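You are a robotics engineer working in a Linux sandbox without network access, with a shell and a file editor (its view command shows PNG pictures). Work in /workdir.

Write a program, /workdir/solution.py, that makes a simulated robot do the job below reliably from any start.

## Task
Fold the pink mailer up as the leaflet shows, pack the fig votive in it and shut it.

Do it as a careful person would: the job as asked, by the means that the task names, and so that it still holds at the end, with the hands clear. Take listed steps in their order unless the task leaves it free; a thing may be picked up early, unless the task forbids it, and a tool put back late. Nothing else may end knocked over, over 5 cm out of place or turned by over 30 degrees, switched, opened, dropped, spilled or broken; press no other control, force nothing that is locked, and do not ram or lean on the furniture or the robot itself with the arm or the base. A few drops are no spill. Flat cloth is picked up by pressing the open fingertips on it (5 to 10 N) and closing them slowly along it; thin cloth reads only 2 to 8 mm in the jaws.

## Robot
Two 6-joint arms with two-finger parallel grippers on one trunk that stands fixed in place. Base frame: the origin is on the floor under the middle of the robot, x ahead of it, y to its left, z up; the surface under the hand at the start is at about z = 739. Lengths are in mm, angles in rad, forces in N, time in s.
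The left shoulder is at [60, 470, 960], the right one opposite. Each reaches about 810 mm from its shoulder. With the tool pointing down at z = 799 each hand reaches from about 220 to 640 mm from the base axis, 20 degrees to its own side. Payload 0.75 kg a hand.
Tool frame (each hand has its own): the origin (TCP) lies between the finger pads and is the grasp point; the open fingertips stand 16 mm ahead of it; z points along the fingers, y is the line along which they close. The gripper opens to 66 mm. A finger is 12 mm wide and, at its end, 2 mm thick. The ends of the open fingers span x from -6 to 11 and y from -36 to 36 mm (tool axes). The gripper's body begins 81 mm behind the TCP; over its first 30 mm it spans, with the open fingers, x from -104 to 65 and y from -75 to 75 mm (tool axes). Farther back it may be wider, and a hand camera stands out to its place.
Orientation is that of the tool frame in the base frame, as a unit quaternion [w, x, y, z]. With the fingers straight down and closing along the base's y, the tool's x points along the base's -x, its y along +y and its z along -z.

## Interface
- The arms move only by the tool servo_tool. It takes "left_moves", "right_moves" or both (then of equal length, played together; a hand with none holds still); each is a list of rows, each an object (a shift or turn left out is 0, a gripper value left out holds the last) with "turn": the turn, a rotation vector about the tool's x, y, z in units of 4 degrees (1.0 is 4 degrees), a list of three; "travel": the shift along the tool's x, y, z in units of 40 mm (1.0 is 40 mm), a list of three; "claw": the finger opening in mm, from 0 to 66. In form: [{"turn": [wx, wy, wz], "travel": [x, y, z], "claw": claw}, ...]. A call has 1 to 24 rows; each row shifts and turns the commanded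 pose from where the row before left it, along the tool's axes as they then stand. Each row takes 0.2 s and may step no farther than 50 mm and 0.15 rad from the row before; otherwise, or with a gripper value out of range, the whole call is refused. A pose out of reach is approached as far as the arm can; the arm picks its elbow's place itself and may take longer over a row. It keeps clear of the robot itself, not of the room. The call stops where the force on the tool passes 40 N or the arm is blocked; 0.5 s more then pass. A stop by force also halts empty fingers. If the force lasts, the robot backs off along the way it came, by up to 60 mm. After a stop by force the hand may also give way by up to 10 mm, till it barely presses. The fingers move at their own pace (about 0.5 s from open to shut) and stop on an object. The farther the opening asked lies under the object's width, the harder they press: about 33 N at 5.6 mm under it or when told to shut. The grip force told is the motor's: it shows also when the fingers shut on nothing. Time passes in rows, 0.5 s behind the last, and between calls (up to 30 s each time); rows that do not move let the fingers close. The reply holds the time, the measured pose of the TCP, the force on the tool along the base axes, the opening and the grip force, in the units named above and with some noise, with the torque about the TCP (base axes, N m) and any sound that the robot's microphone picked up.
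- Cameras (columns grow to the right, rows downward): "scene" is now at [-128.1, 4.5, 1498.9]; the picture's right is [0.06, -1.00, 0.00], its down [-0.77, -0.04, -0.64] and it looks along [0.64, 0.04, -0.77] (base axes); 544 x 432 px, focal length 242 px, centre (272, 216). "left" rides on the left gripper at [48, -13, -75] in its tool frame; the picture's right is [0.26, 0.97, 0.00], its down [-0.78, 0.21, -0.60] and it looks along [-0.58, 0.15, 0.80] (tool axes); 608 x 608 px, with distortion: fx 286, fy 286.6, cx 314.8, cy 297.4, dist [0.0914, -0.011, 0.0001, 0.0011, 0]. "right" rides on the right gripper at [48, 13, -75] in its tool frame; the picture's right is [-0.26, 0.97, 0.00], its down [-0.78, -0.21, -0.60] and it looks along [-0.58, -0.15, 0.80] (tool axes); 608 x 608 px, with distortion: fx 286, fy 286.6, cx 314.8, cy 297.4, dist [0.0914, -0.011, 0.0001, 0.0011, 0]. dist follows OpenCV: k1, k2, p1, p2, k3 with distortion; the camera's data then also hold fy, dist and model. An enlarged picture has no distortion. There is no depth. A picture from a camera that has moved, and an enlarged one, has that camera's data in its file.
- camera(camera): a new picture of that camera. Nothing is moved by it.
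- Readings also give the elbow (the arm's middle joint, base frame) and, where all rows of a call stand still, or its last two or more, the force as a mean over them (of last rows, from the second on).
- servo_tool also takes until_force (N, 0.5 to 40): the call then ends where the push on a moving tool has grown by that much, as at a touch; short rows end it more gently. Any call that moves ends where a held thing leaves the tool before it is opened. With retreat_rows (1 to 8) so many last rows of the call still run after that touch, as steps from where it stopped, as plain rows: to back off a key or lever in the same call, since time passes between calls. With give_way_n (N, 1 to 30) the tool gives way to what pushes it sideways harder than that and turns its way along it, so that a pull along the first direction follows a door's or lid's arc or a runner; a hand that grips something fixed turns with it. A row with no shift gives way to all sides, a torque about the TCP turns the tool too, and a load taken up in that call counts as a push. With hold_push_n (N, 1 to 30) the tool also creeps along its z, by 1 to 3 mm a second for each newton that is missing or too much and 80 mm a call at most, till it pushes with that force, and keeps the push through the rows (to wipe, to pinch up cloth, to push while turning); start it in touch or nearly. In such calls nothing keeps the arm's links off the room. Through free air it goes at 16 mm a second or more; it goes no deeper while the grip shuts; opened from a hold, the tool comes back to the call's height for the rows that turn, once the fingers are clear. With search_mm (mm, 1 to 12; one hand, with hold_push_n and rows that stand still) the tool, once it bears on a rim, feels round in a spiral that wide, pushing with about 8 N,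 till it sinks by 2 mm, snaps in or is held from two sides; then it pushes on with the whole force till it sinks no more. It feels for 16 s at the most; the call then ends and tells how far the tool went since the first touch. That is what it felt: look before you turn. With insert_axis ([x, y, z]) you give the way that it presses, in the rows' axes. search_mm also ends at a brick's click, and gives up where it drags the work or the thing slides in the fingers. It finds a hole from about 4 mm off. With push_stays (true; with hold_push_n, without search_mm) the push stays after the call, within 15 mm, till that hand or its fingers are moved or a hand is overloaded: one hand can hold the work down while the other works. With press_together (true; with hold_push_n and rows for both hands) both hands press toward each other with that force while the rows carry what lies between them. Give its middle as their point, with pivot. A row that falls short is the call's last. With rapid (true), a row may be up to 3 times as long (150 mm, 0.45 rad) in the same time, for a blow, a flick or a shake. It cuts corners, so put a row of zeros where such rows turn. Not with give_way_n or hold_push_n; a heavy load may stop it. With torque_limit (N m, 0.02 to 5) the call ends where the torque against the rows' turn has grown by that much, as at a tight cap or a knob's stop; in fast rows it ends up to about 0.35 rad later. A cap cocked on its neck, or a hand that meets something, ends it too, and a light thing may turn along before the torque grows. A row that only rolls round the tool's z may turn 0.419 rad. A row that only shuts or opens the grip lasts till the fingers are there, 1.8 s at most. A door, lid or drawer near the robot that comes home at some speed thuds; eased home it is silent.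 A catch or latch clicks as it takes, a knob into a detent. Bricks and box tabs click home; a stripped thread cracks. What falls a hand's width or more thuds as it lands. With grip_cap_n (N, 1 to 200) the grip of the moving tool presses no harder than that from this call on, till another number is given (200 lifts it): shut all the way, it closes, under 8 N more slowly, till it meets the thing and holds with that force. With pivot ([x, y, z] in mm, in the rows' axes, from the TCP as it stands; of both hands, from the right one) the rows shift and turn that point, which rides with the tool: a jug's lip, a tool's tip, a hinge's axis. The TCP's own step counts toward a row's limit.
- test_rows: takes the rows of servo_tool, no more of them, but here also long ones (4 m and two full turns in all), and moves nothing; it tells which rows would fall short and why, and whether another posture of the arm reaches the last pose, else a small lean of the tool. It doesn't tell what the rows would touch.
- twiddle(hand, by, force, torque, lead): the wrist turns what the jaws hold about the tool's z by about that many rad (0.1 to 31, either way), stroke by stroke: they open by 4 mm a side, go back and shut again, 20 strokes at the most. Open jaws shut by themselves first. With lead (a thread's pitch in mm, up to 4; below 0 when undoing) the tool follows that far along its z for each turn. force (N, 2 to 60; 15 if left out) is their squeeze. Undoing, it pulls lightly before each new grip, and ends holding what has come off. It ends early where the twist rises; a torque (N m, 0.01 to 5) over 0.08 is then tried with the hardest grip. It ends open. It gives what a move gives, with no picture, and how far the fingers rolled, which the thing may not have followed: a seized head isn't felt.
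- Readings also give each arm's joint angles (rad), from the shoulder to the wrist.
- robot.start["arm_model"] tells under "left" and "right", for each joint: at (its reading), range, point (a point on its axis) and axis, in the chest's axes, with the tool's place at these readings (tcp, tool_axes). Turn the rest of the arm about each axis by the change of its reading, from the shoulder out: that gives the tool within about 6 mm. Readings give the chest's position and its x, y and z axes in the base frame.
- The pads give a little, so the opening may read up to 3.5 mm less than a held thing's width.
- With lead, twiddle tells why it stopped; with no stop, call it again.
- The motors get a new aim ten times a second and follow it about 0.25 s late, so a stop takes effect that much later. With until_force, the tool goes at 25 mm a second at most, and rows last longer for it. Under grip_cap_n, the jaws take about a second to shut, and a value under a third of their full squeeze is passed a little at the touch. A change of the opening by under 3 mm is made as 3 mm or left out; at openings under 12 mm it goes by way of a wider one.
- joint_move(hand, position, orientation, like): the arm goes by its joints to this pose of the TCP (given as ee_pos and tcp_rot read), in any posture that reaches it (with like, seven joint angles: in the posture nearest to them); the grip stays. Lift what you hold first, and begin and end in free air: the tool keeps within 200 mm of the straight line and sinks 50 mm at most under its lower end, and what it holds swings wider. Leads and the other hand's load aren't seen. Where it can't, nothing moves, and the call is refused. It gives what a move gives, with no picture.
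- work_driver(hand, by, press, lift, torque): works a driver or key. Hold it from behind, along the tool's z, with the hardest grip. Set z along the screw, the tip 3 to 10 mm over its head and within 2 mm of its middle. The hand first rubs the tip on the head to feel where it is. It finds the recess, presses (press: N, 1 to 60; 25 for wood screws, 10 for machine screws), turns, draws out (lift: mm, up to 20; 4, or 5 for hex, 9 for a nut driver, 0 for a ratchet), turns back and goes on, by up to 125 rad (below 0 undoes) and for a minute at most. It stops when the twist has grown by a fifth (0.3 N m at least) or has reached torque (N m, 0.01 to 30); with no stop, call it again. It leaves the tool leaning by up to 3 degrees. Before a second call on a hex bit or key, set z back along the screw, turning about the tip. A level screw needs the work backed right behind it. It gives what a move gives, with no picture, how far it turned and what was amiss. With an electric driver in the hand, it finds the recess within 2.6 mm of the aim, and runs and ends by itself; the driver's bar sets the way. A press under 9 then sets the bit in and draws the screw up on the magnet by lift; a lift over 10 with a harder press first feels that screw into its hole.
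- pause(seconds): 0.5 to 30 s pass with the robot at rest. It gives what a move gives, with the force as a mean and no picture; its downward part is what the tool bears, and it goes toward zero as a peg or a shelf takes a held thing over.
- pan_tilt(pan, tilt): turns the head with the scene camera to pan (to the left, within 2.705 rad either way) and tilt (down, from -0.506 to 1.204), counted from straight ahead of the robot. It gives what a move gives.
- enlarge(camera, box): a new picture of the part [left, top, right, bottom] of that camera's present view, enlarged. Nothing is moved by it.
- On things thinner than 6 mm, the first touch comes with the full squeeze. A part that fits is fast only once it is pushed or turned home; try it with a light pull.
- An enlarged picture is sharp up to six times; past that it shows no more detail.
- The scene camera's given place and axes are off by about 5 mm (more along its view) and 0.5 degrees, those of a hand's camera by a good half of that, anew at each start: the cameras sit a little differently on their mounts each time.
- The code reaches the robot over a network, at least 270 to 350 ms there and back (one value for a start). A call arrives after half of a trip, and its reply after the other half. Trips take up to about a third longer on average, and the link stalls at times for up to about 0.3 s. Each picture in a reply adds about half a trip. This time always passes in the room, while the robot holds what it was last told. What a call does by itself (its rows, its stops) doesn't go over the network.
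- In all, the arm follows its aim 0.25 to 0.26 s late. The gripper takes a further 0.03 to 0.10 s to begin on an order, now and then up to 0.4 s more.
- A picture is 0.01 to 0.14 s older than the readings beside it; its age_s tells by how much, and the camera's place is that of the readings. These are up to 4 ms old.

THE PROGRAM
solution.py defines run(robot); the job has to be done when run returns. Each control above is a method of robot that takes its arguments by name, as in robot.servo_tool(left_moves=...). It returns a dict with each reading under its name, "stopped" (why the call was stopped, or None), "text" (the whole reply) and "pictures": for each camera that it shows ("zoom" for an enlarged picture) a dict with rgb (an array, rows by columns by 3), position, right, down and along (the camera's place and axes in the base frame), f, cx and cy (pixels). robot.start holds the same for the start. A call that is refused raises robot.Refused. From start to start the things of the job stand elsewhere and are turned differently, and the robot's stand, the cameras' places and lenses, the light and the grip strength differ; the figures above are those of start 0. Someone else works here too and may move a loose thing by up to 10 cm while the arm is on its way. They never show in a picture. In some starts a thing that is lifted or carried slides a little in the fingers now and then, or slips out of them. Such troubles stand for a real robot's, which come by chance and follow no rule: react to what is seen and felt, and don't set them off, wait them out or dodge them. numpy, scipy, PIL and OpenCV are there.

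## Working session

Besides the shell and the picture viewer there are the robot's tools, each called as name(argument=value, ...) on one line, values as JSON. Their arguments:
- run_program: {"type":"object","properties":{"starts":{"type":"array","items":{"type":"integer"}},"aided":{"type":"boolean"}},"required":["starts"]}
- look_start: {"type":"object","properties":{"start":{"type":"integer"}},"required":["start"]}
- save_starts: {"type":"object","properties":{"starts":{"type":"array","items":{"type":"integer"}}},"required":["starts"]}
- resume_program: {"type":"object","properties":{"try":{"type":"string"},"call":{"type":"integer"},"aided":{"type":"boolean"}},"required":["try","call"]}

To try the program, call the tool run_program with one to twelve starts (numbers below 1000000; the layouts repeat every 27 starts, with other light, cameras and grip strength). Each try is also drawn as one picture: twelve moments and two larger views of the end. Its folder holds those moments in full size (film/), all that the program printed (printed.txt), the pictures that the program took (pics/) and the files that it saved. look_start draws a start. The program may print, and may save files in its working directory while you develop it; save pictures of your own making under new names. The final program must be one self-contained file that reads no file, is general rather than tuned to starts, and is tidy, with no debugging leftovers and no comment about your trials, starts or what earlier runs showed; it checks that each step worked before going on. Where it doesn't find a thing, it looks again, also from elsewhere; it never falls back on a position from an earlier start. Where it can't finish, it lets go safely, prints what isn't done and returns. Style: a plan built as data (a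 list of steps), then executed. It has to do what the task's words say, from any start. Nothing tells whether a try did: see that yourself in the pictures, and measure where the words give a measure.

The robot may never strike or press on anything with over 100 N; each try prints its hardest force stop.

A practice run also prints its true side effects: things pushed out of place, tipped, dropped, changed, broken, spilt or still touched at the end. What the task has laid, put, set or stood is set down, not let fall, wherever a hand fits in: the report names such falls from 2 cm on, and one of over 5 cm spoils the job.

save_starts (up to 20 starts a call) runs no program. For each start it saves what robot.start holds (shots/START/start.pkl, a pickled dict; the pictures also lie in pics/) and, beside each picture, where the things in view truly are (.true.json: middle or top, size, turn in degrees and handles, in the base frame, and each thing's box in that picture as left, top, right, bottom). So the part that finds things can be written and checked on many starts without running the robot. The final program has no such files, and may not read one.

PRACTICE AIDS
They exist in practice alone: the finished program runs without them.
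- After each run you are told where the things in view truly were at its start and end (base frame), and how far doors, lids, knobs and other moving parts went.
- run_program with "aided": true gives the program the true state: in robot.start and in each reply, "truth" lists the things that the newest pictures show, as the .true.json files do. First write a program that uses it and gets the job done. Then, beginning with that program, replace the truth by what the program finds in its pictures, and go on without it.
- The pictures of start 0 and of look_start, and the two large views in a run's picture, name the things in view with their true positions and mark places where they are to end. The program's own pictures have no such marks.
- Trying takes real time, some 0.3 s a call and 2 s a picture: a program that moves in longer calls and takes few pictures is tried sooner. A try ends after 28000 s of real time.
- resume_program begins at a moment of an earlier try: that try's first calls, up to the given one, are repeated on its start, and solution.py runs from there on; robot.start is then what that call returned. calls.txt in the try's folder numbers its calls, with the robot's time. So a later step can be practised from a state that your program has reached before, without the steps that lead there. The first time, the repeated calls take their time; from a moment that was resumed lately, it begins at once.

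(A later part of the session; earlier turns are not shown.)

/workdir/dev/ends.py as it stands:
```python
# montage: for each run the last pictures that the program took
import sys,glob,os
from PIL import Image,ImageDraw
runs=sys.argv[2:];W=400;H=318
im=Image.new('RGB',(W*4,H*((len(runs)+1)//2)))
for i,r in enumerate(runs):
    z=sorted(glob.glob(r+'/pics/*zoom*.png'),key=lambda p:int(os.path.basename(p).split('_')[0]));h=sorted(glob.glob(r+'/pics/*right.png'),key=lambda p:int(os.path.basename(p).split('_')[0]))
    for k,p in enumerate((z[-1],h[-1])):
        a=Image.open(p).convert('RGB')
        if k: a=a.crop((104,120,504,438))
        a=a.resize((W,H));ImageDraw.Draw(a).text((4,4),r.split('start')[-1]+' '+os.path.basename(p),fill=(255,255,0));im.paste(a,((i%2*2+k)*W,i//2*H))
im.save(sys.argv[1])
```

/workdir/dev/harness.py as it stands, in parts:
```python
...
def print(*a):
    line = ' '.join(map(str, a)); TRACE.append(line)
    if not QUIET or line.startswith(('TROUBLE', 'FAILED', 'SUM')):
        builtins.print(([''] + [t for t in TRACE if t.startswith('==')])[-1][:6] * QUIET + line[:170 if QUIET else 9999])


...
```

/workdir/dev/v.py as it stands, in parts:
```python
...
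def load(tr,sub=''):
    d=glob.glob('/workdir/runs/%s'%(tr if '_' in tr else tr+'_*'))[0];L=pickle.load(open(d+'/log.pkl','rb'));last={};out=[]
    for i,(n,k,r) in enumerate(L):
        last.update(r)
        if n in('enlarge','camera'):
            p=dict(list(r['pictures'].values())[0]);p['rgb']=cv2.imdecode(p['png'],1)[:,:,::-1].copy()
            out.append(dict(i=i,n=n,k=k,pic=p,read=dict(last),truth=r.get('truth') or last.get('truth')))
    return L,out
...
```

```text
truly, at the end (base frame, mm): pink mailer middle [383.0, 0.0, 742.0], turned -89.0 degrees; fig votive middle [391.0, 0.0, 761.0], turned 94.0 degrees; pink mailer inside top [387.0, 0.0, 744.0], turned -89.0 degrees; stencil wallet middle [496.0, 573.0, 904.0], turned -135.0 degrees; cling film box middle [397.0, 672.0, 930.0], turned -135.0 degrees; baking paper roll middle [441.0, 646.0, 886.0], turned -135.0 degrees; pink mailer right wall top middle [385.0, -86.0, 802.0], turned to 80.8 degrees (shut 90.0, open 0.0); olive craft mat middle [575.0, 422.0, 740.0], turned -135.0 degrees; rose votive middle [568.0, -225.0, 767.0], turned 157.0 degrees; pink mailer left wall top middle [381.0, 85.0, 802.0], turned to 83.2 degrees (shut 90.0, open 0.0); grey woven basket middle [462.0, 684.0, 858.0], turned -135.0 degrees; grey silicone mat middle [446.0, 160.0, 741.0], turned -135.0 degrees; pink mailer right outer wall middle [385.0, -89.0, 772.0], turned to 89.6 degrees (shut 90.0, open 0.0); pink mailer right front ear middle [353.0, -86.0, 771.0], turned to 89.5 degrees (shut 90.0, open 0.0); mailer leaflet middle [676.0, 308.0, 874.0], turned -45.0 degrees; pink mailer left outer wall middle [381.0, 88.0, 772.0], turned to 89.6 degrees (shut 90.0, open 0.0)
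truly, parts that move: pink mailer left lid wing turns from 90 (shut) to 0 (open) degrees: 0 at the start, 0 to 162.8 on the way, 95 at the end; pink mailer left back ear turns from 90 (shut) to 0 (open) degrees: -0 at the start, -23.9 to 152.8 on the way, 89.5 at the end; pink mailer lid turns from 90 (shut) to 0 (open) degrees: 0.1 at the start, -54.3 to 90.5 on the way, 90.5 at the end; pink mailer back wall turns from 90 (shut) to 0 (open) degrees: 0.2 at the start, -2.5 to 146.3 on the way, 91.2 at the end; pink mailer tuck flap turns from 90 (shut) to 0 (open) degrees: -0 at the start, -0 to 132.1 on the way, 89.1 at the end; pink mailer left outer wall turns from 90 (shut) to 0 (open) degrees: -0 at the start, -0.3 to 90.4 on the way, 89.6 at the end; pink mailer left wall top turns from 90 (shut) to 0 (open) degrees: -0 at the start, -0 to 97.6 on the way, 83.2 at the end; pink mailer right lid wing turns from 90 (shut) to 0 (open) degrees: 0 at the start, 0 to 166.6 on the way, 96.7 at the end
The mailer is folded, packed and shut.

start 168: the program ran to its end; ended at 1258 s after 501 calls; force stops 0; side effects: none; picture: runs/084_start168/film.png
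truly, at the start (base frame, mm): pink mailer middle [322.0, 124.0, 742.0], turned -45.0 degrees; fig votive middle [544.0, -112.0, 767.0], turned -53.0 degrees; pink mailer inside top [325.0, 127.0, 744.0], turned -45.0 degrees; pink mailer right front ear middle [340.0, -14.0, 742.0], turned to 0.0 degrees (shut 90.0, open 0.0); cedar votive middle [475.0, -162.0, 767.0], turned -73.0 degrees; pink mailer right inner wall middle [451.0, -6.0, 742.0], turned to -0.0 degrees (shut 90.0, open 0.0); pink mailer right wall top middle [428.0, 17.0, 742.0], turned to -0.0 degrees (shut 90.0, open 0.0); pink mailer right outer wall middle [405.0, 40.0, 742.0], turned to -0.0 degrees (shut 90.0, open 0.0); pink mailer back wall middle [383.0, 185.0, 743.0], turned to 0.2 degrees (shut 90.0, open 0.0); pink mailer front wall middle [261.0, 63.0, 742.0], turned to 0.0 degrees (shut 90.0, open 0.0); grey silicone mat middle [411.0, 195.0, 741.0], turned -135.0 degrees; pink mailer left back ear middle [304.0, 261.0, 743.0], turned to -0.0 degrees (shut 90.0, open 0.0); pink mailer lid middle [442.0, 244.0, 743.0], turned to 0.1 degrees (shut 90.0, open 0.0); votive board middle [541.0, -117.0, 745.0], turned -61.0 degrees; pink mailer left lid wing middle [373.0, 315.0, 743.0], turned to 0.0 degrees (shut 90.0, open 0.0); pink mailer left outer wall middle [238.0, 207.0, 742.0], turned to -0.0 degrees (shut 90.0, open 0.0)
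truly, at the end (base frame, mm): pink mailer middle [347.0, 11.0, 742.0], turned -87.0 degrees; fig votive middle [360.0, 15.0, 761.0], turned -119.0 degrees; pink mailer inside top [351.0, 11.0, 744.0], turned -87.0 degrees; stencil wallet middle [461.0, 609.0, 904.0], turned -134.0 degrees; baking paper roll middle [406.0, 681.0, 886.0], turned -134.0 degrees; cling film box middle [361.0, 708.0, 930.0], turned -134.0 degrees; grey silicone mat middle [411.0, 195.0, 741.0], turned -135.0 degrees; cedar votive middle [483.0, -170.0, 767.0], turned -70.0 degrees; pink mailer left wall top middle [342.0, 96.0, 801.0], turned to 85.2 degrees (shut 90.0, open 0.0); mailer leaflet middle [642.0, 345.0, 874.0], turned -46.0 degrees; olive craft mat middle [539.0, 458.0, 740.0], turned -135.0 degrees; pink mailer right wall top middle [352.0, -74.0, 802.0], turned to 80.4 degrees (shut 90.0, open 0.0); pink mailer left outer wall middle [342.0, 99.0, 772.0], turned to 89.5 degrees (shut 90.0, open 0.0); pink mailer left back ear middle [373.0, 98.0, 770.0], turned to 89.5 degrees (shut 90.0, open 0.0); pink mailer left inner wall middle [342.0, 92.0, 773.0], turned to 94.0 degrees (shut 90.0, open 0.0); pink mailer left front ear middle [310.0, 94.0, 771.0], turned to 89.5 degrees (shut 90.0, open 0.0)
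truly, parts that move: pink mailer right front ear turns from 90 (shut) to 0 (open) degrees: 0 at the start, -11.9 to 156.1 on the way, 89.5 at the end; pink mailer right inner wall turns from 90 (shut) to 0 (open) degrees: -0 at the start, -0 to 109.5 on the way, 98.8 at the end; pink mailer right wall top turns from 90 (shut) to 0 (open) degrees: -0 at the start, -0 to 99.1 on the way, 80.4 at the end; pink mailer right outer wall turns from 90 (shut) to 0 (open) degrees: -0 at the start, -0.3 to 90.4 on the way, 89.6 at the end; pink mailer back wall turns from 90 (shut) to 0 (open) degrees: 0.2 at the start, -0.6 to 146.8 on the way, 91.2 at the end; pink mailer front wall turns from 90 (shut) to 0 (open) degrees: 0 at the start, 0 to 142.1 on the way, 89.2 at the end; pink mailer left back ear turns from 90 (shut) to 0 (open) degrees: -0 at the start, -25.2 to 152.7 on the way, 89.5 at the end; pink mailer lid turns from 90 (shut) to 0 (open) degrees: 0.1 at the start, -54.4 to 91.2 on the way, 91.2 at the end
The mailer is folded, packed and shut.

start 169: the program ran to its end; ended at 1242 s after 522 calls; force stops 0; side effects: none; picture: runs/084_start169/film.png
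truly, at the start (base frame, mm): pink mailer middle [357.0, 159.0, 742.0], turned -45.0 degrees; fig votive middle [577.0, -18.0, 768.0], turned -37.0 degrees; pink mailer inside top [360.0, 162.0, 744.0], turned -45.0 degrees; pink mailer left back ear middle [339.0, 297.0, 743.0], turned to -0.0 degrees (shut 90.0, open 0.0); pink mailer left lid wing middle [408.0, 350.0, 743.0], turned to 0.0 degrees (shut 90.0, open 0.0); pink mailer left outer wall middle [274.0, 243.0, 742.0], turned to -0.0 degrees (shut 90.0, open 0.0); pink mailer left wall top middle [250.0, 266.0, 742.0], turned to -0.0 degrees (shut 90.0, open 0.0); pink mailer back wall middle [418.0, 220.0, 743.0], turned to 0.2 degrees (shut 90.0, open 0.0); pink mailer left inner wall middle [228.0, 289.0, 742.0], turned to -0.0 degrees (shut 90.0, open 0.0); grey silicone mat middle [446.0, 231.0, 741.0], turned -135.0 degrees; pink mailer lid middle [478.0, 280.0, 743.0], turned to 0.1 degrees (shut 90.0, open 0.0); pink mailer left front ear middle [220.0, 177.0, 742.0], turned to 0.0 degrees (shut 90.0, open 0.0); pink mailer tuck flap middle [535.0, 337.0, 744.0], turned to -0.0 degrees (shut 90.0, open 0.0); pink mailer front wall middle [296.0, 99.0, 742.0], turned to 0.0 degrees (shut 90.0, open 0.0); pink mailer right back ear middle [495.0, 141.0, 743.0], turned to -0.0 degrees (shut 90.0, open 0.0); pink mailer right lid wing middle [548.0, 211.0, 743.0], turned to 0.0 degrees (shut 90.0, open 0.0)
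truly, at the end (base frame, mm): pink mailer middle [381.0, 61.0, 742.0], turned -92.0 degrees; fig votive middle [390.0, 63.0, 761.0], turned -85.0 degrees; pink mailer inside top [385.0, 61.0, 744.0], turned -92.0 degrees; pink mailer left wall top middle [384.0, 147.0, 801.0], turned to 86.5 degrees (shut 90.0, open 0.0); stencil wallet middle [496.0, 644.0, 904.0], turned -134.0 degrees; grey silicone mat middle [446.0, 230.0, 741.0], turned -135.0 degrees; pink mailer left outer wall middle [384.0, 150.0, 772.0], turned to 89.5 degrees (shut 90.0, open 0.0); pink mailer left inner wall middle [384.0, 143.0, 773.0], turned to 92.8 degrees (shut 90.0, open 0.0); pink mailer left lid wing middle [384.0, 135.0, 778.0], turned to 99.6 degrees (shut 90.0, open 0.0); pink mailer left back ear middle [415.0, 146.0, 770.0], turned to 89.5 degrees (shut 90.0, open 0.0); baking paper roll middle [441.0, 717.0, 886.0], turned -134.0 degrees; cling film box middle [397.0, 743.0, 929.0], turned -134.0 degrees; mailer leaflet middle [678.0, 381.0, 874.0], turned -46.0 degrees; olive craft mat middle [574.0, 493.0, 740.0], turned -135.0 degrees; pink mailer lid middle [382.0, 61.0, 799.0], turned to 91.1 degrees (shut 90.0, open 0.0); pink mailer front wall middle [325.0, 63.0, 771.0], turned to 89.2 degrees (shut 90.0, open 0.0)
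truly, parts that move: pink mailer left back ear turns from 90 (shut) to 0 (open) degrees: -0 at the start, -14.4 to 152.4 on the way, 89.5 at the end; pink mailer left lid wing turns from 90 (shut) to 0 (open) degrees: 0 at the start, 0 to 170.8 on the way, 99.6 at the end; pink mailer left outer wall turns from 90 (shut) to 0 (open) degrees: -0 at the start, -0 to 90.5 on the way, 89.5 at the end; pink mailer left wall top turns from 90 (shut) to 0 (open) degrees: -0 at the start, -0 to 98.4 on the way, 86.5 at the end; pink mailer back wall turns from 90 (shut) to 0 (open) degrees: 0.2 at the start, -0.5 to 143 on the way, 91.2 at the end; pink mailer left inner wall turns from 90 (shut) to 0 (open) degrees: -0 at the start, -0 to 109 on the way, 92.8 at the end; pink mailer lid turns from 90 (shut) to 0 (open) degrees: 0.1 at the start, -50.5 to 91.1 on the way, 91.1 at the end; pink mailer left front ear turns from 90 (shut) to 0 (open) degrees: 0 at the start, -11.3 to 157.4 on the way, 89.5 at the end
The mailer is folded, packed and shut.

start 170: the program ran to its end; ended at 1242 s after 499 calls; force stops 0; side effects: none; picture: runs/084_start170/film.png
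truly, at the start (base frame, mm): pink mailer middle [428.0, 88.0, 742.0], turned -45.0 degrees; fig votive middle [648.0, -89.0, 768.0], turned -37.0 degrees; pink mailer inside top [431.0, 91.0, 744.0], turned -45.0 degrees; pink mailer left front ear middle [290.0, 106.0, 742.0], turned to 0.0 degrees (shut 90.0, open 0.0); pink mailer left outer wall middle [344.0, 172.0, 742.0], turned to -0.0 degrees (shut 90.0, open 0.0); pink mailer left wall top middle [321.0, 195.0, 742.0], turned to -0.0 degrees (shut 90.0, open 0.0); pink mailer left inner wall middle [298.0, 218.0, 742.0], turned to -0.0 degrees (shut 90.0, open 0.0); pink mailer front wall middle [367.0, 28.0, 742.0], turned to 0.0 degrees (shut 90.0, open 0.0); pink mailer left back ear middle [410.0, 226.0, 743.0], turned to -0.0 degrees (shut 90.0, open 0.0); pink mailer back wall middle [489.0, 149.0, 743.0], turned to 0.2 degrees (shut 90.0, open 0.0); pink mailer right front ear middle [446.0, -49.0, 742.0], turned to 0.0 degrees (shut 90.0, open 0.0); grey silicone mat middle [517.0, 160.0, 741.0], turned -135.0 degrees; pink mailer right outer wall middle [511.0, 5.0, 742.0], turned to -0.0 degrees (shut 90.0, open 0.0); pink mailer left lid wing middle [479.0, 279.0, 743.0], turned to 0.0 degrees (shut 90.0, open 0.0); pink mailer right wall top middle [534.0, -18.0, 742.0], turned to -0.0 degrees (shut 90.0, open 0.0); pink mailer lid middle [548.0, 209.0, 743.0], turned to 0.1 degrees (shut 90.0, open 0.0)
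truly, at the end (base frame, mm): pink mailer middle [346.0, 95.0, 742.0], turned -90.0 degrees; fig votive middle [355.0, 94.0, 761.0], turned -59.0 degrees; pink mailer inside top [350.0, 95.0, 744.0], turned -90.0 degrees; pink mailer left wall top middle [346.0, 180.0, 801.0], turned to 86.1 degrees (shut 90.0, open 0.0); stencil wallet middle [567.0, 573.0, 904.0], turned -134.0 degrees; pink mailer left outer wall middle [346.0, 183.0, 772.0], turned to 89.5 degrees (shut 90.0, open 0.0); pink mailer left inner wall middle [346.0, 176.0, 773.0], turned to 93.2 degrees (shut 90.0, open 0.0); pink mailer left front ear middle [314.0, 180.0, 771.0], turned to 89.5 degrees (shut 90.0, open 0.0); pink mailer left lid wing middle [346.0, 168.0, 777.0], turned to 98.9 degrees (shut 90.0, open 0.0); pink mailer left back ear middle [377.0, 180.0, 770.0], turned to 89.5 degrees (shut 90.0, open 0.0); cling film box middle [467.0, 672.0, 930.0], turned -134.0 degrees; baking paper roll middle [512.0, 646.0, 886.0], turned -134.0 degrees; pink mailer lid middle [346.0, 95.0, 799.0], turned to 91.2 degrees (shut 90.0, open 0.0); pink mailer front wall middle [289.0, 95.0, 771.0], turned to 89.2 degrees (shut 90.0, open 0.0); pink mailer tuck flap middle [292.0, 95.0, 770.0], turned to 88.3 degrees (shut 90.0, open 0.0); pink mailer back wall middle [402.0, 95.0, 772.0], turned to 91.2 degrees (shut 90.0, open 0.0)
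truly, parts that move: pink mailer left front ear turns from 90 (shut) to 0 (open) degrees: 0 at the start, -11.3 to 157.4 on the way, 89.5 at the end; pink mailer left outer wall turns from 90 (shut) to 0 (open) degrees: -0 at the start, -0.3 to 90.4 on the way, 89.5 at the end; pink mailer left wall top turns from 90 (shut) to 0 (open) degrees: -0 at the start, -0 to 98.4 on the way, 86.1 at the end; pink mailer left inner wall turns from 90 (shut) to 0 (open) degrees: -0 at the start, -0 to 109.4 on the way, 93.2 at the end; pink mailer front wall turns from 90 (shut) to 0 (open) degrees: 0 at the start, 0 to 141.8 on the way, 89.2 at the end; pink mailer left back ear turns from 90 (shut) to 0 (open) degrees: -0 at the start, -33.5 to 156.2 on the way, 89.5 at the end; pink mailer back wall turns from 90 (shut) to 0 (open) degrees: 0.2 at the start, -1.1 to 149.4 on the way, 91.2 at the end; pink mailer right front ear turns from 90 (shut) to 0 (open) degrees: 0 at the start, -11.3 to 152.9 on the way, 89.5 at the end
The mailer is folded, packed and shut.

start 171: the program ran to its end; ended at 1202 s after 488 calls; force stops 0; side effects: none; picture: runs/084_start171/film.png
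truly, at the start (base frame, mm): pink mailer middle [357.0, 88.0, 742.0], turned -45.0 degrees; fig votive middle [577.0, -89.0, 768.0], turned -37.0 degrees; pink mailer inside top [360.0, 91.0, 744.0], turned -45.0 degrees; pink mailer left back ear middle [339.0, 226.0, 743.0], turned to -0.0 degrees (shut 90.0, open 0.0); pink mailer back wall middle [418.0, 149.0, 743.0], turned to 0.2 degrees (shut 90.0, open 0.0); pink mailer left lid wing middle [408.0, 279.0, 743.0], turned to 0.0 degrees (shut 90.0, open 0.0); grey silicone mat middle [446.0, 160.0, 741.0], turned -135.0 degrees; pink mailer left outer wall middle [274.0, 172.0, 742.0], turned to -0.0 degrees (shut 90.0, open 0.0); pink mailer lid middle [478.0, 209.0, 743.0], turned to 0.1 degrees (shut 90.0, open 0.0); pink mailer left wall top middle [250.0, 195.0, 742.0], turned to -0.0 degrees (shut 90.0, open 0.0); pink mailer left inner wall middle [228.0, 218.0, 742.0], turned to -0.0 degrees (shut 90.0, open 0.0); pink mailer tuck flap middle [535.0, 266.0, 744.0], turned to -0.0 degrees (shut 90.0, open 0.0); pink mailer right back ear middle [495.0, 71.0, 743.0], turned to -0.0 degrees (shut 90.0, open 0.0); pink mailer left front ear middle [220.0, 106.0, 742.0], turned to 0.0 degrees (shut 90.0, open 0.0); pink mailer right lid wing middle [548.0, 140.0, 743.0], turned to 0.0 degrees (shut 90.0, open 0.0); pink mailer front wall middle [296.0, 28.0, 742.0], turned to 0.0 degrees (shut 90.0, open 0.0)
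truly, at the end (base frame, mm): pink mailer middle [369.0, 0.0, 742.0], turned -88.0 degrees; fig votive middle [380.0, 1.0, 761.0], turned -115.0 degrees; pink mailer inside top [373.0, 0.0, 744.0], turned -88.0 degrees; stencil wallet middle [496.0, 573.0, 904.0], turned -134.0 degrees; cling film box middle [397.0, 672.0, 930.0], turned -134.0 degrees; baking paper roll middle [441.0, 646.0, 886.0], turned -134.0 degrees; pink mailer right wall top middle [372.0, -85.0, 802.0], turned to 80.8 degrees (shut 90.0, open 0.0); pink mailer left wall top middle [365.0, 85.0, 802.0], turned to 83.6 degrees (shut 90.0, open 0.0); grey woven basket middle [462.0, 684.0, 858.0], turned -134.0 degrees; olive craft mat middle [574.0, 423.0, 740.0], turned -135.0 degrees; grey silicone mat middle [446.0, 160.0, 741.0], turned -135.0 degrees; pink mailer right outer wall middle [372.0, -88.0, 772.0], turned to 89.6 degrees (shut 90.0, open 0.0); pink mailer right front ear middle [340.0, -86.0, 771.0], turned to 89.5 degrees (shut 90.0, open 0.0); cedar votive middle [524.0, -157.0, 767.0], turned -57.0 degrees; pink mailer left outer wall middle [365.0, 89.0, 772.0], turned to 89.6 degrees (shut 90.0, open 0.0); pink mailer right inner wall middle [372.0, -81.0, 773.0], turned to 98.4 degrees (shut 90.0, open 0.0)
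truly, parts that move: pink mailer left back ear turns from 90 (shut) to 0 (open) degrees: -0 at the start, -15 to 154.4 on the way, 89.5 at the end; pink mailer back wall turns from 90 (shut) to 0 (open) degrees: 0.2 at the start, -2.9 to 143.3 on the way, 91.1 at the end; pink mailer left lid wing turns from 90 (shut) to 0 (open) degrees: 0 at the start, 0 to 165.6 on the way, 96.6 at the end; pink mailer left outer wall turns from 90 (shut) to 0 (open) degrees: -0 at the start, -0 to 90.5 on the way, 89.6 at the end; pink mailer lid turns from 90 (shut) to 0 (open) degrees: 0.1 at the start, -51.2 to 90.9 on the way, 90.9 at the end; pink mailer left wall top turns from 90 (shut) to 0 (open) degrees: -0 at the start, -0 to 98.8 on the way, 83.6 at the end; pink mailer left inner wall turns from 90 (shut) to 0 (open) degrees: -0 at the start, -0 to 109.5 on the way, 95.7 at the end; pink mailer tuck flap turns from 90 (shut) to 0 (open) degrees: -0 at the start, -1.5 to 131.1 on the way, 88.6 at the end
The mailer is folded, packed and shut.

start 172: the program ran to its end; ended at 1200 s after 481 calls; force stops 0; side effects: none; picture: runs/084_start172/film.png
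truly, at the start (base frame, mm): pink mailer middle [392.0, 53.0, 742.0], turned -45.0 degrees; fig votive middle [612.0, -125.0, 768.0], turned -37.0 degrees; pink mailer inside top [395.0, 56.0, 744.0], turned -45.0 degrees; pink mailer left outer wall middle [309.0, 136.0, 742.0], turned to -0.0 degrees (shut 90.0, open 0.0); pink mailer left wall top middle [286.0, 160.0, 742.0], turned to -0.0 degrees (shut 90.0, open 0.0); pink mailer left back ear middle [375.0, 191.0, 743.0], turned to -0.0 degrees (shut 90.0, open 0.0); pink mailer left inner wall middle [263.0, 183.0, 742.0], turned to -0.0 degrees (shut 90.0, open 0.0); pink mailer right front ear middle [410.0, -85.0, 742.0], turned to 0.0 degrees (shut 90.0, open 0.0); pink mailer left front ear middle [255.0, 71.0, 742.0], turned to 0.0 degrees (shut 90.0, open 0.0); pink mailer front wall middle [332.0, -8.0, 742.0], turned to 0.0 degrees (shut 90.0, open 0.0); pink mailer back wall middle [453.0, 114.0, 743.0], turned to 0.2 degrees (shut 90.0, open 0.0); pink mailer left lid wing middle [444.0, 244.0, 743.0], turned to 0.0 degrees (shut 90.0, open 0.0); grey silicone mat middle [482.0, 124.0, 741.0], turned -135.0 degrees; pink mailer right outer wall middle [476.0, -30.0, 742.0], turned to -0.0 degrees (shut 90.0, open 0.0); pink mailer lid middle [513.0, 174.0, 743.0], turned to 0.1 degrees (shut 90.0, open 0.0); pink mailer right wall top middle [499.0, -54.0, 742.0], turned to -0.0 degrees (shut 90.0, open 0.0)
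truly, at the end (base frame, mm): pink mailer middle [372.0, 2.0, 742.0], turned -89.0 degrees; fig votive middle [379.0, 2.0, 761.0], turned -62.0 degrees; pink mailer inside top [376.0, 2.0, 744.0], turned -89.0 degrees; stencil wallet middle [531.0, 538.0, 904.0], turned -135.0 degrees; cling film box middle [432.0, 637.0, 930.0], turned -135.0 degrees; baking paper roll middle [476.0, 610.0, 886.0], turned -135.0 degrees; grey woven basket middle [497.0, 649.0, 858.0], turned -135.0 degrees; pink mailer left wall top middle [371.0, 87.0, 802.0], turned to 83.4 degrees (shut 90.0, open 0.0); pink mailer right wall top middle [373.0, -83.0, 802.0], turned to 80.5 degrees (shut 90.0, open 0.0); pink mailer left outer wall middle [371.0, 90.0, 772.0], turned to 89.6 degrees (shut 90.0, open 0.0); cedar votive middle [559.0, -192.0, 767.0], turned -57.0 degrees; pink mailer left front ear middle [339.0, 86.0, 771.0], turned to 89.5 degrees (shut 90.0, open 0.0); pink mailer left inner wall middle [371.0, 83.0, 773.0], turned to 95.9 degrees (shut 90.0, open 0.0); black brush case middle [579.0, 657.0, 892.0], turned -135.0 degrees; pink mailer left lid wing middle [371.0, 77.0, 778.0], turned to 94.6 degrees (shut 90.0, open 0.0); pink mailer left back ear middle [402.0, 87.0, 770.0], turned to 89.5 degrees (shut 90.0, open 0.0)
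truly, parts that move: pink mailer left outer wall turns from 90 (shut) to 0 (open) degrees: -0 at the start, -0 to 90.4 on the way, 89.6 at the end; pink mailer left wall top turns from 90 (shut) to 0 (open) degrees: -0 at the start, -0 to 98.5 on the way, 83.4 at the end; pink mailer left back ear turns from 90 (shut) to 0 (open) degrees: -0 at the start, -18.9 to 153.1 on the way, 89.5 at the end; pink mailer left inner wall turns from 90 (shut) to 0 (open) degrees: -0 at the start, -0 to 109.4 on the way, 95.9 at the end; pink mailer right front ear turns from 90 (shut) to 0 (open) degrees: 0 at the start, -11.2 to 153.2 on the way, 89.5 at the end; pink mailer left front ear turns from 90 (shut) to 0 (open) degrees: 0 at the start, -11.2 to 154.5 on the way, 89.5 at the end; pink mailer front wall turns from 90 (shut) to 0 (open) degrees: 0 at the start, 0 to 141.8 on the way, 89.2 at the end; pink mailer back wall turns from 90 (shut) to 0 (open) degrees: 0.2 at the start, -1.6 to 144.5 on the way, 91.2 at the end
The mailer is folded, packed and shut.

start 173: the program ran to its end; ended at 1271 s after 501 calls; force stops 0; side effects: none; picture: runs/084_start173/film.png
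truly, at the start (base frame, mm): pink mailer middle [357.0, 159.0, 742.0], turned -45.0 degrees; fig votive middle [577.0, -18.0, 768.0], turned -37.0 degrees; pink mailer inside top [360.0, 162.0, 744.0], turned -45.0 degrees; pink mailer left back ear middle [339.0, 297.0, 743.0], turned to -0.0 degrees (shut 90.0, open 0.0); pink mailer left lid wing middle [408.0, 350.0, 743.0], turned to 0.0 degrees (shut 90.0, open 0.0); pink mailer back wall middle [418.0, 220.0, 743.0], turned to 0.2 degrees (shut 90.0, open 0.0); grey silicone mat middle [446.0, 231.0, 741.0], turned -135.0 degrees; pink mailer lid middle [478.0, 280.0, 743.0], turned to 0.1 degrees (shut 90.0, open 0.0); pink mailer left outer wall middle [274.0, 243.0, 742.0], turned to -0.0 degrees (shut 90.0, open 0.0); pink mailer left wall top middle [250.0, 266.0, 742.0], turned to -0.0 degrees (shut 90.0, open 0.0); pink mailer tuck flap middle [535.0, 337.0, 744.0], turned to -0.0 degrees (shut 90.0, open 0.0); pink mailer left inner wall middle [228.0, 289.0, 742.0], turned to -0.0 degrees (shut 90.0, open 0.0); pink mailer right front ear middle [375.0, 22.0, 742.0], turned to 0.0 degrees (shut 90.0, open 0.0); pink mailer right lid wing middle [548.0, 210.0, 743.0], turned to 0.0 degrees (shut 90.0, open 0.0); pink mailer right back ear middle [495.0, 141.0, 743.0], turned to -0.0 degrees (shut 90.0, open 0.0); pink mailer left front ear middle [220.0, 177.0, 742.0], turned to 0.0 degrees (shut 90.0, open 0.0)
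truly, at the end (base frame, mm): pink mailer middle [380.0, 58.0, 742.0], turned -91.0 degrees; fig votive middle [391.0, 57.0, 761.0], turned -69.0 degrees; pink mailer inside top [384.0, 58.0, 744.0], turned -91.0 degrees; stencil wallet middle [496.0, 644.0, 903.0], turned -134.0 degrees; pink mailer left wall top middle [381.0, 143.0, 802.0], turned to 83.0 degrees (shut 90.0, open 0.0); grey silicone mat middle [446.0, 230.0, 741.0], turned -135.0 degrees; pink mailer left outer wall middle [381.0, 147.0, 772.0], turned to 89.6 degrees (shut 90.0, open 0.0); pink mailer left front ear middle [349.0, 144.0, 771.0], turned to 89.5 degrees (shut 90.0, open 0.0); pink mailer left inner wall middle [381.0, 140.0, 773.0], turned to 96.3 degrees (shut 90.0, open 0.0); pink mailer left lid wing middle [381.0, 133.0, 778.0], turned to 96.6 degrees (shut 90.0, open 0.0); pink mailer left back ear middle [412.0, 143.0, 770.0], turned to 89.5 degrees (shut 90.0, open 0.0); baking paper roll middle [441.0, 717.0, 886.0], turned -134.0 degrees; cling film box middle [397.0, 743.0, 929.0], turned -134.0 degrees; mailer leaflet middle [677.0, 380.0, 874.0], turned -46.0 degrees; olive craft mat middle [575.0, 493.0, 740.0], turned -135.0 degrees; pink mailer lid middle [381.0, 58.0, 799.0], turned to 90.5 degrees (shut 90.0, open 0.0)
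truly, parts that move: pink mailer left back ear turns from 90 (shut) to 0 (open) degrees: -0 at the start, -17.6 to 153.8 on the way, 89.5 at the end; pink mailer left lid wing turns from 90 (shut) to 0 (open) degrees: 0 at the start, -1.3 to 167.3 on the way, 96.6 at the end; pink mailer back wall turns from 90 (shut) to 0 (open) degrees: 0.2 at the start, -0.7 to 144 on the way, 91.2 at the end; pink mailer lid turns from 90 (shut) to 0 (open) degrees: 0.1 at the start, -51.3 to 90.6 on the way, 90.5 at the end; pink mailer left outer wall turns from 90 (shut) to 0 (open) degrees: -0 at the start, -0 to 90.4 on the way, 89.6 at the end; pink mailer left wall top turns from 90 (shut) to 0 (open) degrees: -0 at the start, -0 to 98.2 on the way, 83 at the end; pink mailer tuck flap turns from 90 (shut) to 0 (open) degrees: -0 at the start, -0.8 to 133.5 on the way, 89.1 at the end; pink mailer left inner wall turns from 90 (shut) to 0 (open) degrees: -0 at the start, -0 to 108.7 on the way, 96.3 at the end
The mailer is folded, packed and shut.
```

```bash
cd /workdir; python dev/ends.py pics/ends.png runs/084_start*; cmp solution.py dev/solution_v3.py && echo same; ls runs/084_start168
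```

```text
same
calls.txt
film
film.png
pics
printed.txt
solution.py
```

View /workdir/pics/ends.png

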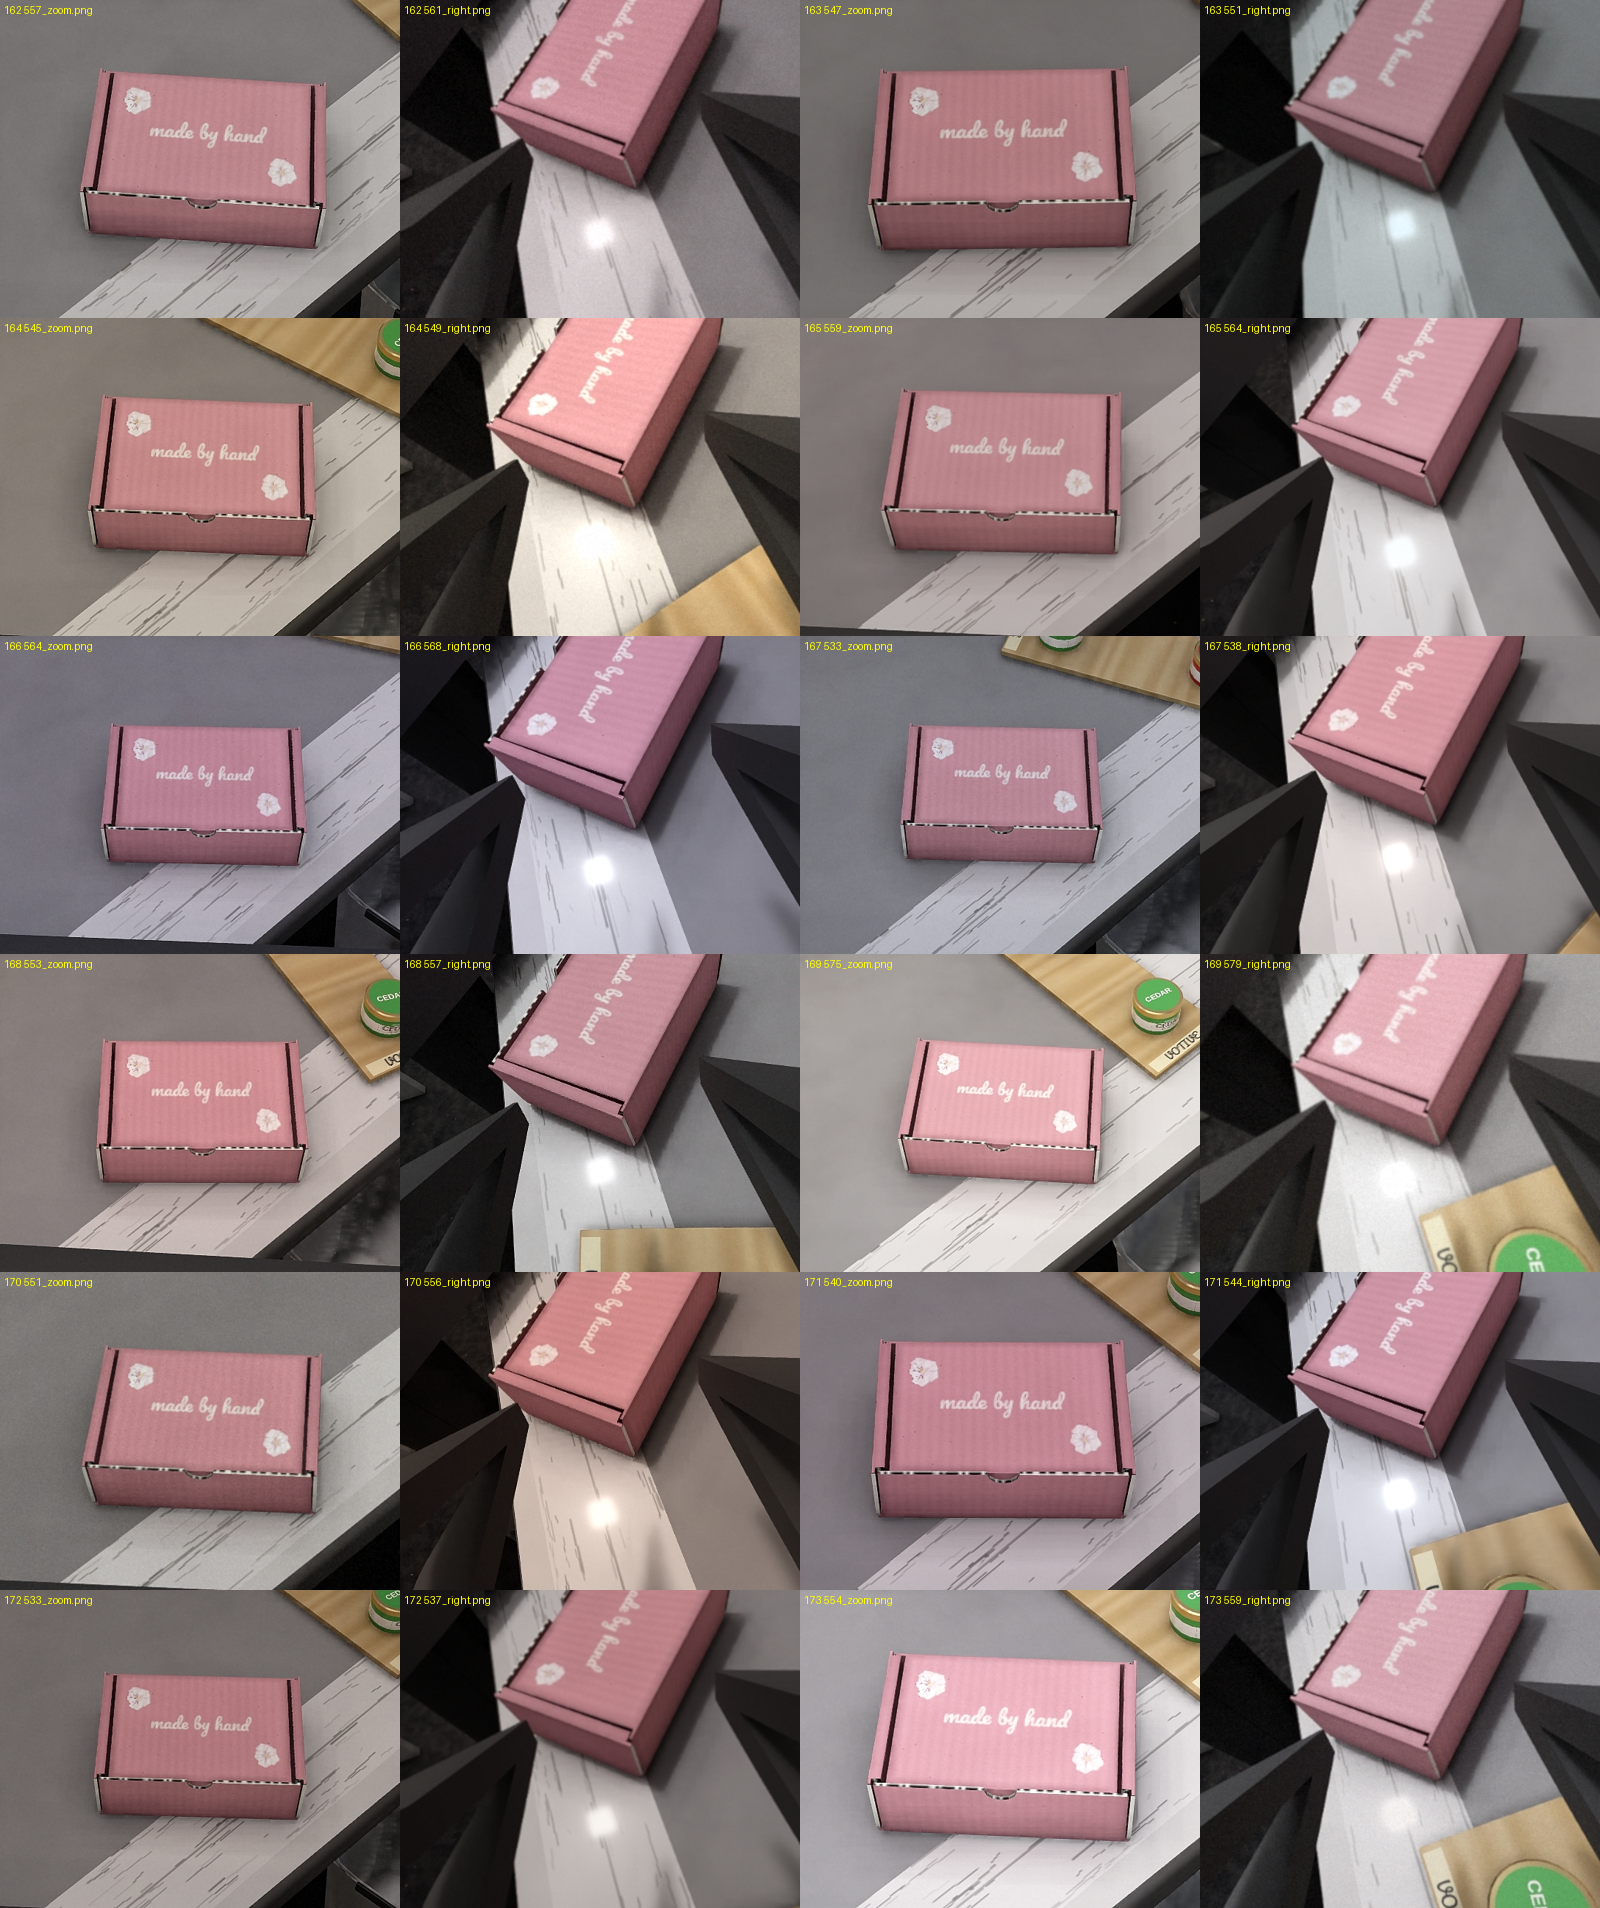

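```bash
cd /workdir; for d in runs/084_start*; do echo "$d: $(tr '\n' '|' < $d/printed.txt)"; cmp -s $d/solution.py solution.py || echo DIFFERENT; done
echo; grep -n -i "sound\|heard\|thud\|left the tool\|slip\|stopped" runs/084_start165/calls.txt | head; head -3 runs/084_start165/calls.txt | cut -c1-200
echo; ls shots | tr '\n' ' '; python - <<'E'
import json,glob
for s in range(11):
    seen={}
    for f in glob.glob(f'/workdir/shots/{s}/**/*.true.json',recursive=True):
        t=json.load(open(f)); t=t if isinstance(t,list) else t.get('things',t)
        for x in t:
            if 'votive' in x['name']: seen[x['name']]=(x.get('centre') or x.get('middle'),x.get('yaw'))
    print(s,seen)
E
echo; grep -n -i "start [0-9]\|trial\|debug\|TODO\|earlier run\|open(\|import " solution.py; python -m pyflakes solution.py 2>&1 | head
```

```text
runs/084_start162: The mailer is folded, packed and shut.|
runs/084_start163: The mailer is folded, packed and shut.|
runs/084_start164: The mailer is folded, packed and shut.|
runs/084_start165: Trying again to raise the back wall: the left hand does not hold the card.|The mailer is folded, packed and shut.|
runs/084_start166: The mailer is folded, packed and shut.|
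runs/084_start167: The mailer is folded, packed and shut.|
runs/084_start168: The mailer is folded, packed and shut.|
runs/084_start169: The mailer is folded, packed and shut.|
runs/084_start170: The mailer is folded, packed and shut.|
runs/084_start171: The mailer is folded, packed and shut.|
runs/084_start172: The mailer is folded, packed and shut.|
runs/084_start173: The mailer is folded, packed and shut.|

1 1.8 s joint_move
2 4.1 s joint_move
3 5.7 s pan_tilt

0 1 10 11 12 13 14 15 16 17 18 19 2 20 21 22 23 24 25 26 3 4 5 6 7 8 9 0 {'fig votive': ([608.0, -151.0, 768.0], 139.0)}
1 {'fig votive': ([633.0, -73.0, 768.0], -36.0)}
2 {'fig votive': ([546.0, -90.0, 768.0], -23.0)}
3 {'fig votive': ([584.0, -134.0, 767.0], 128.0), 'rose votive': ([505.0, -172.0, 767.0], 115.0)}
4 {'fig votive': ([611.0, -205.0, 767.0], -6.0)}
5 {'fig votive': ([599.0, -143.0, 767.0], 170.0)}
6 {'fig votive': ([544.0, -112.0, 767.0], -53.0)}
7 {'fig votive': ([577.0, -18.0, 768.0], -37.0)}
8 {'fig votive': ([648.0, -89.0, 768.0], -37.0)}
9 {'fig votive': ([577.0, -89.0, 768.0], -37.0)}
10 {'fig votive': ([612.0, -125.0, 768.0], -37.0)}

7:import copy
8:import re
9:from collections import namedtuple
10:from contextlib import suppress
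11:from functools import partial
13:import cv2
14:import numpy as np
15:from scipy.ndimage import map_coordinates
16:from scipy.spatial.transform import Rotation
python3.13: No module named pyflakes
```

View /workdir/runs/084_start168/film.png

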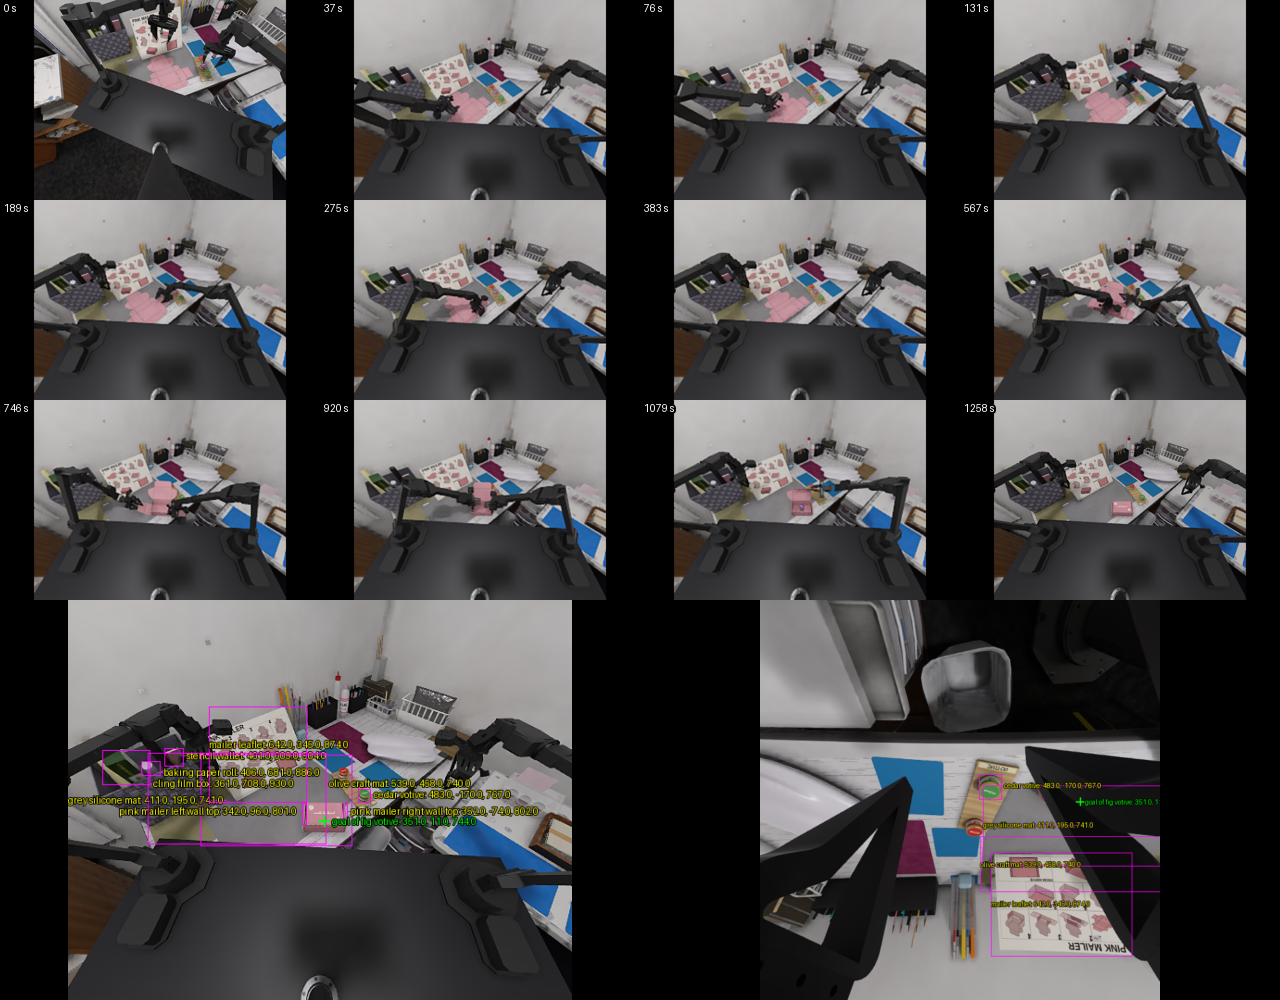

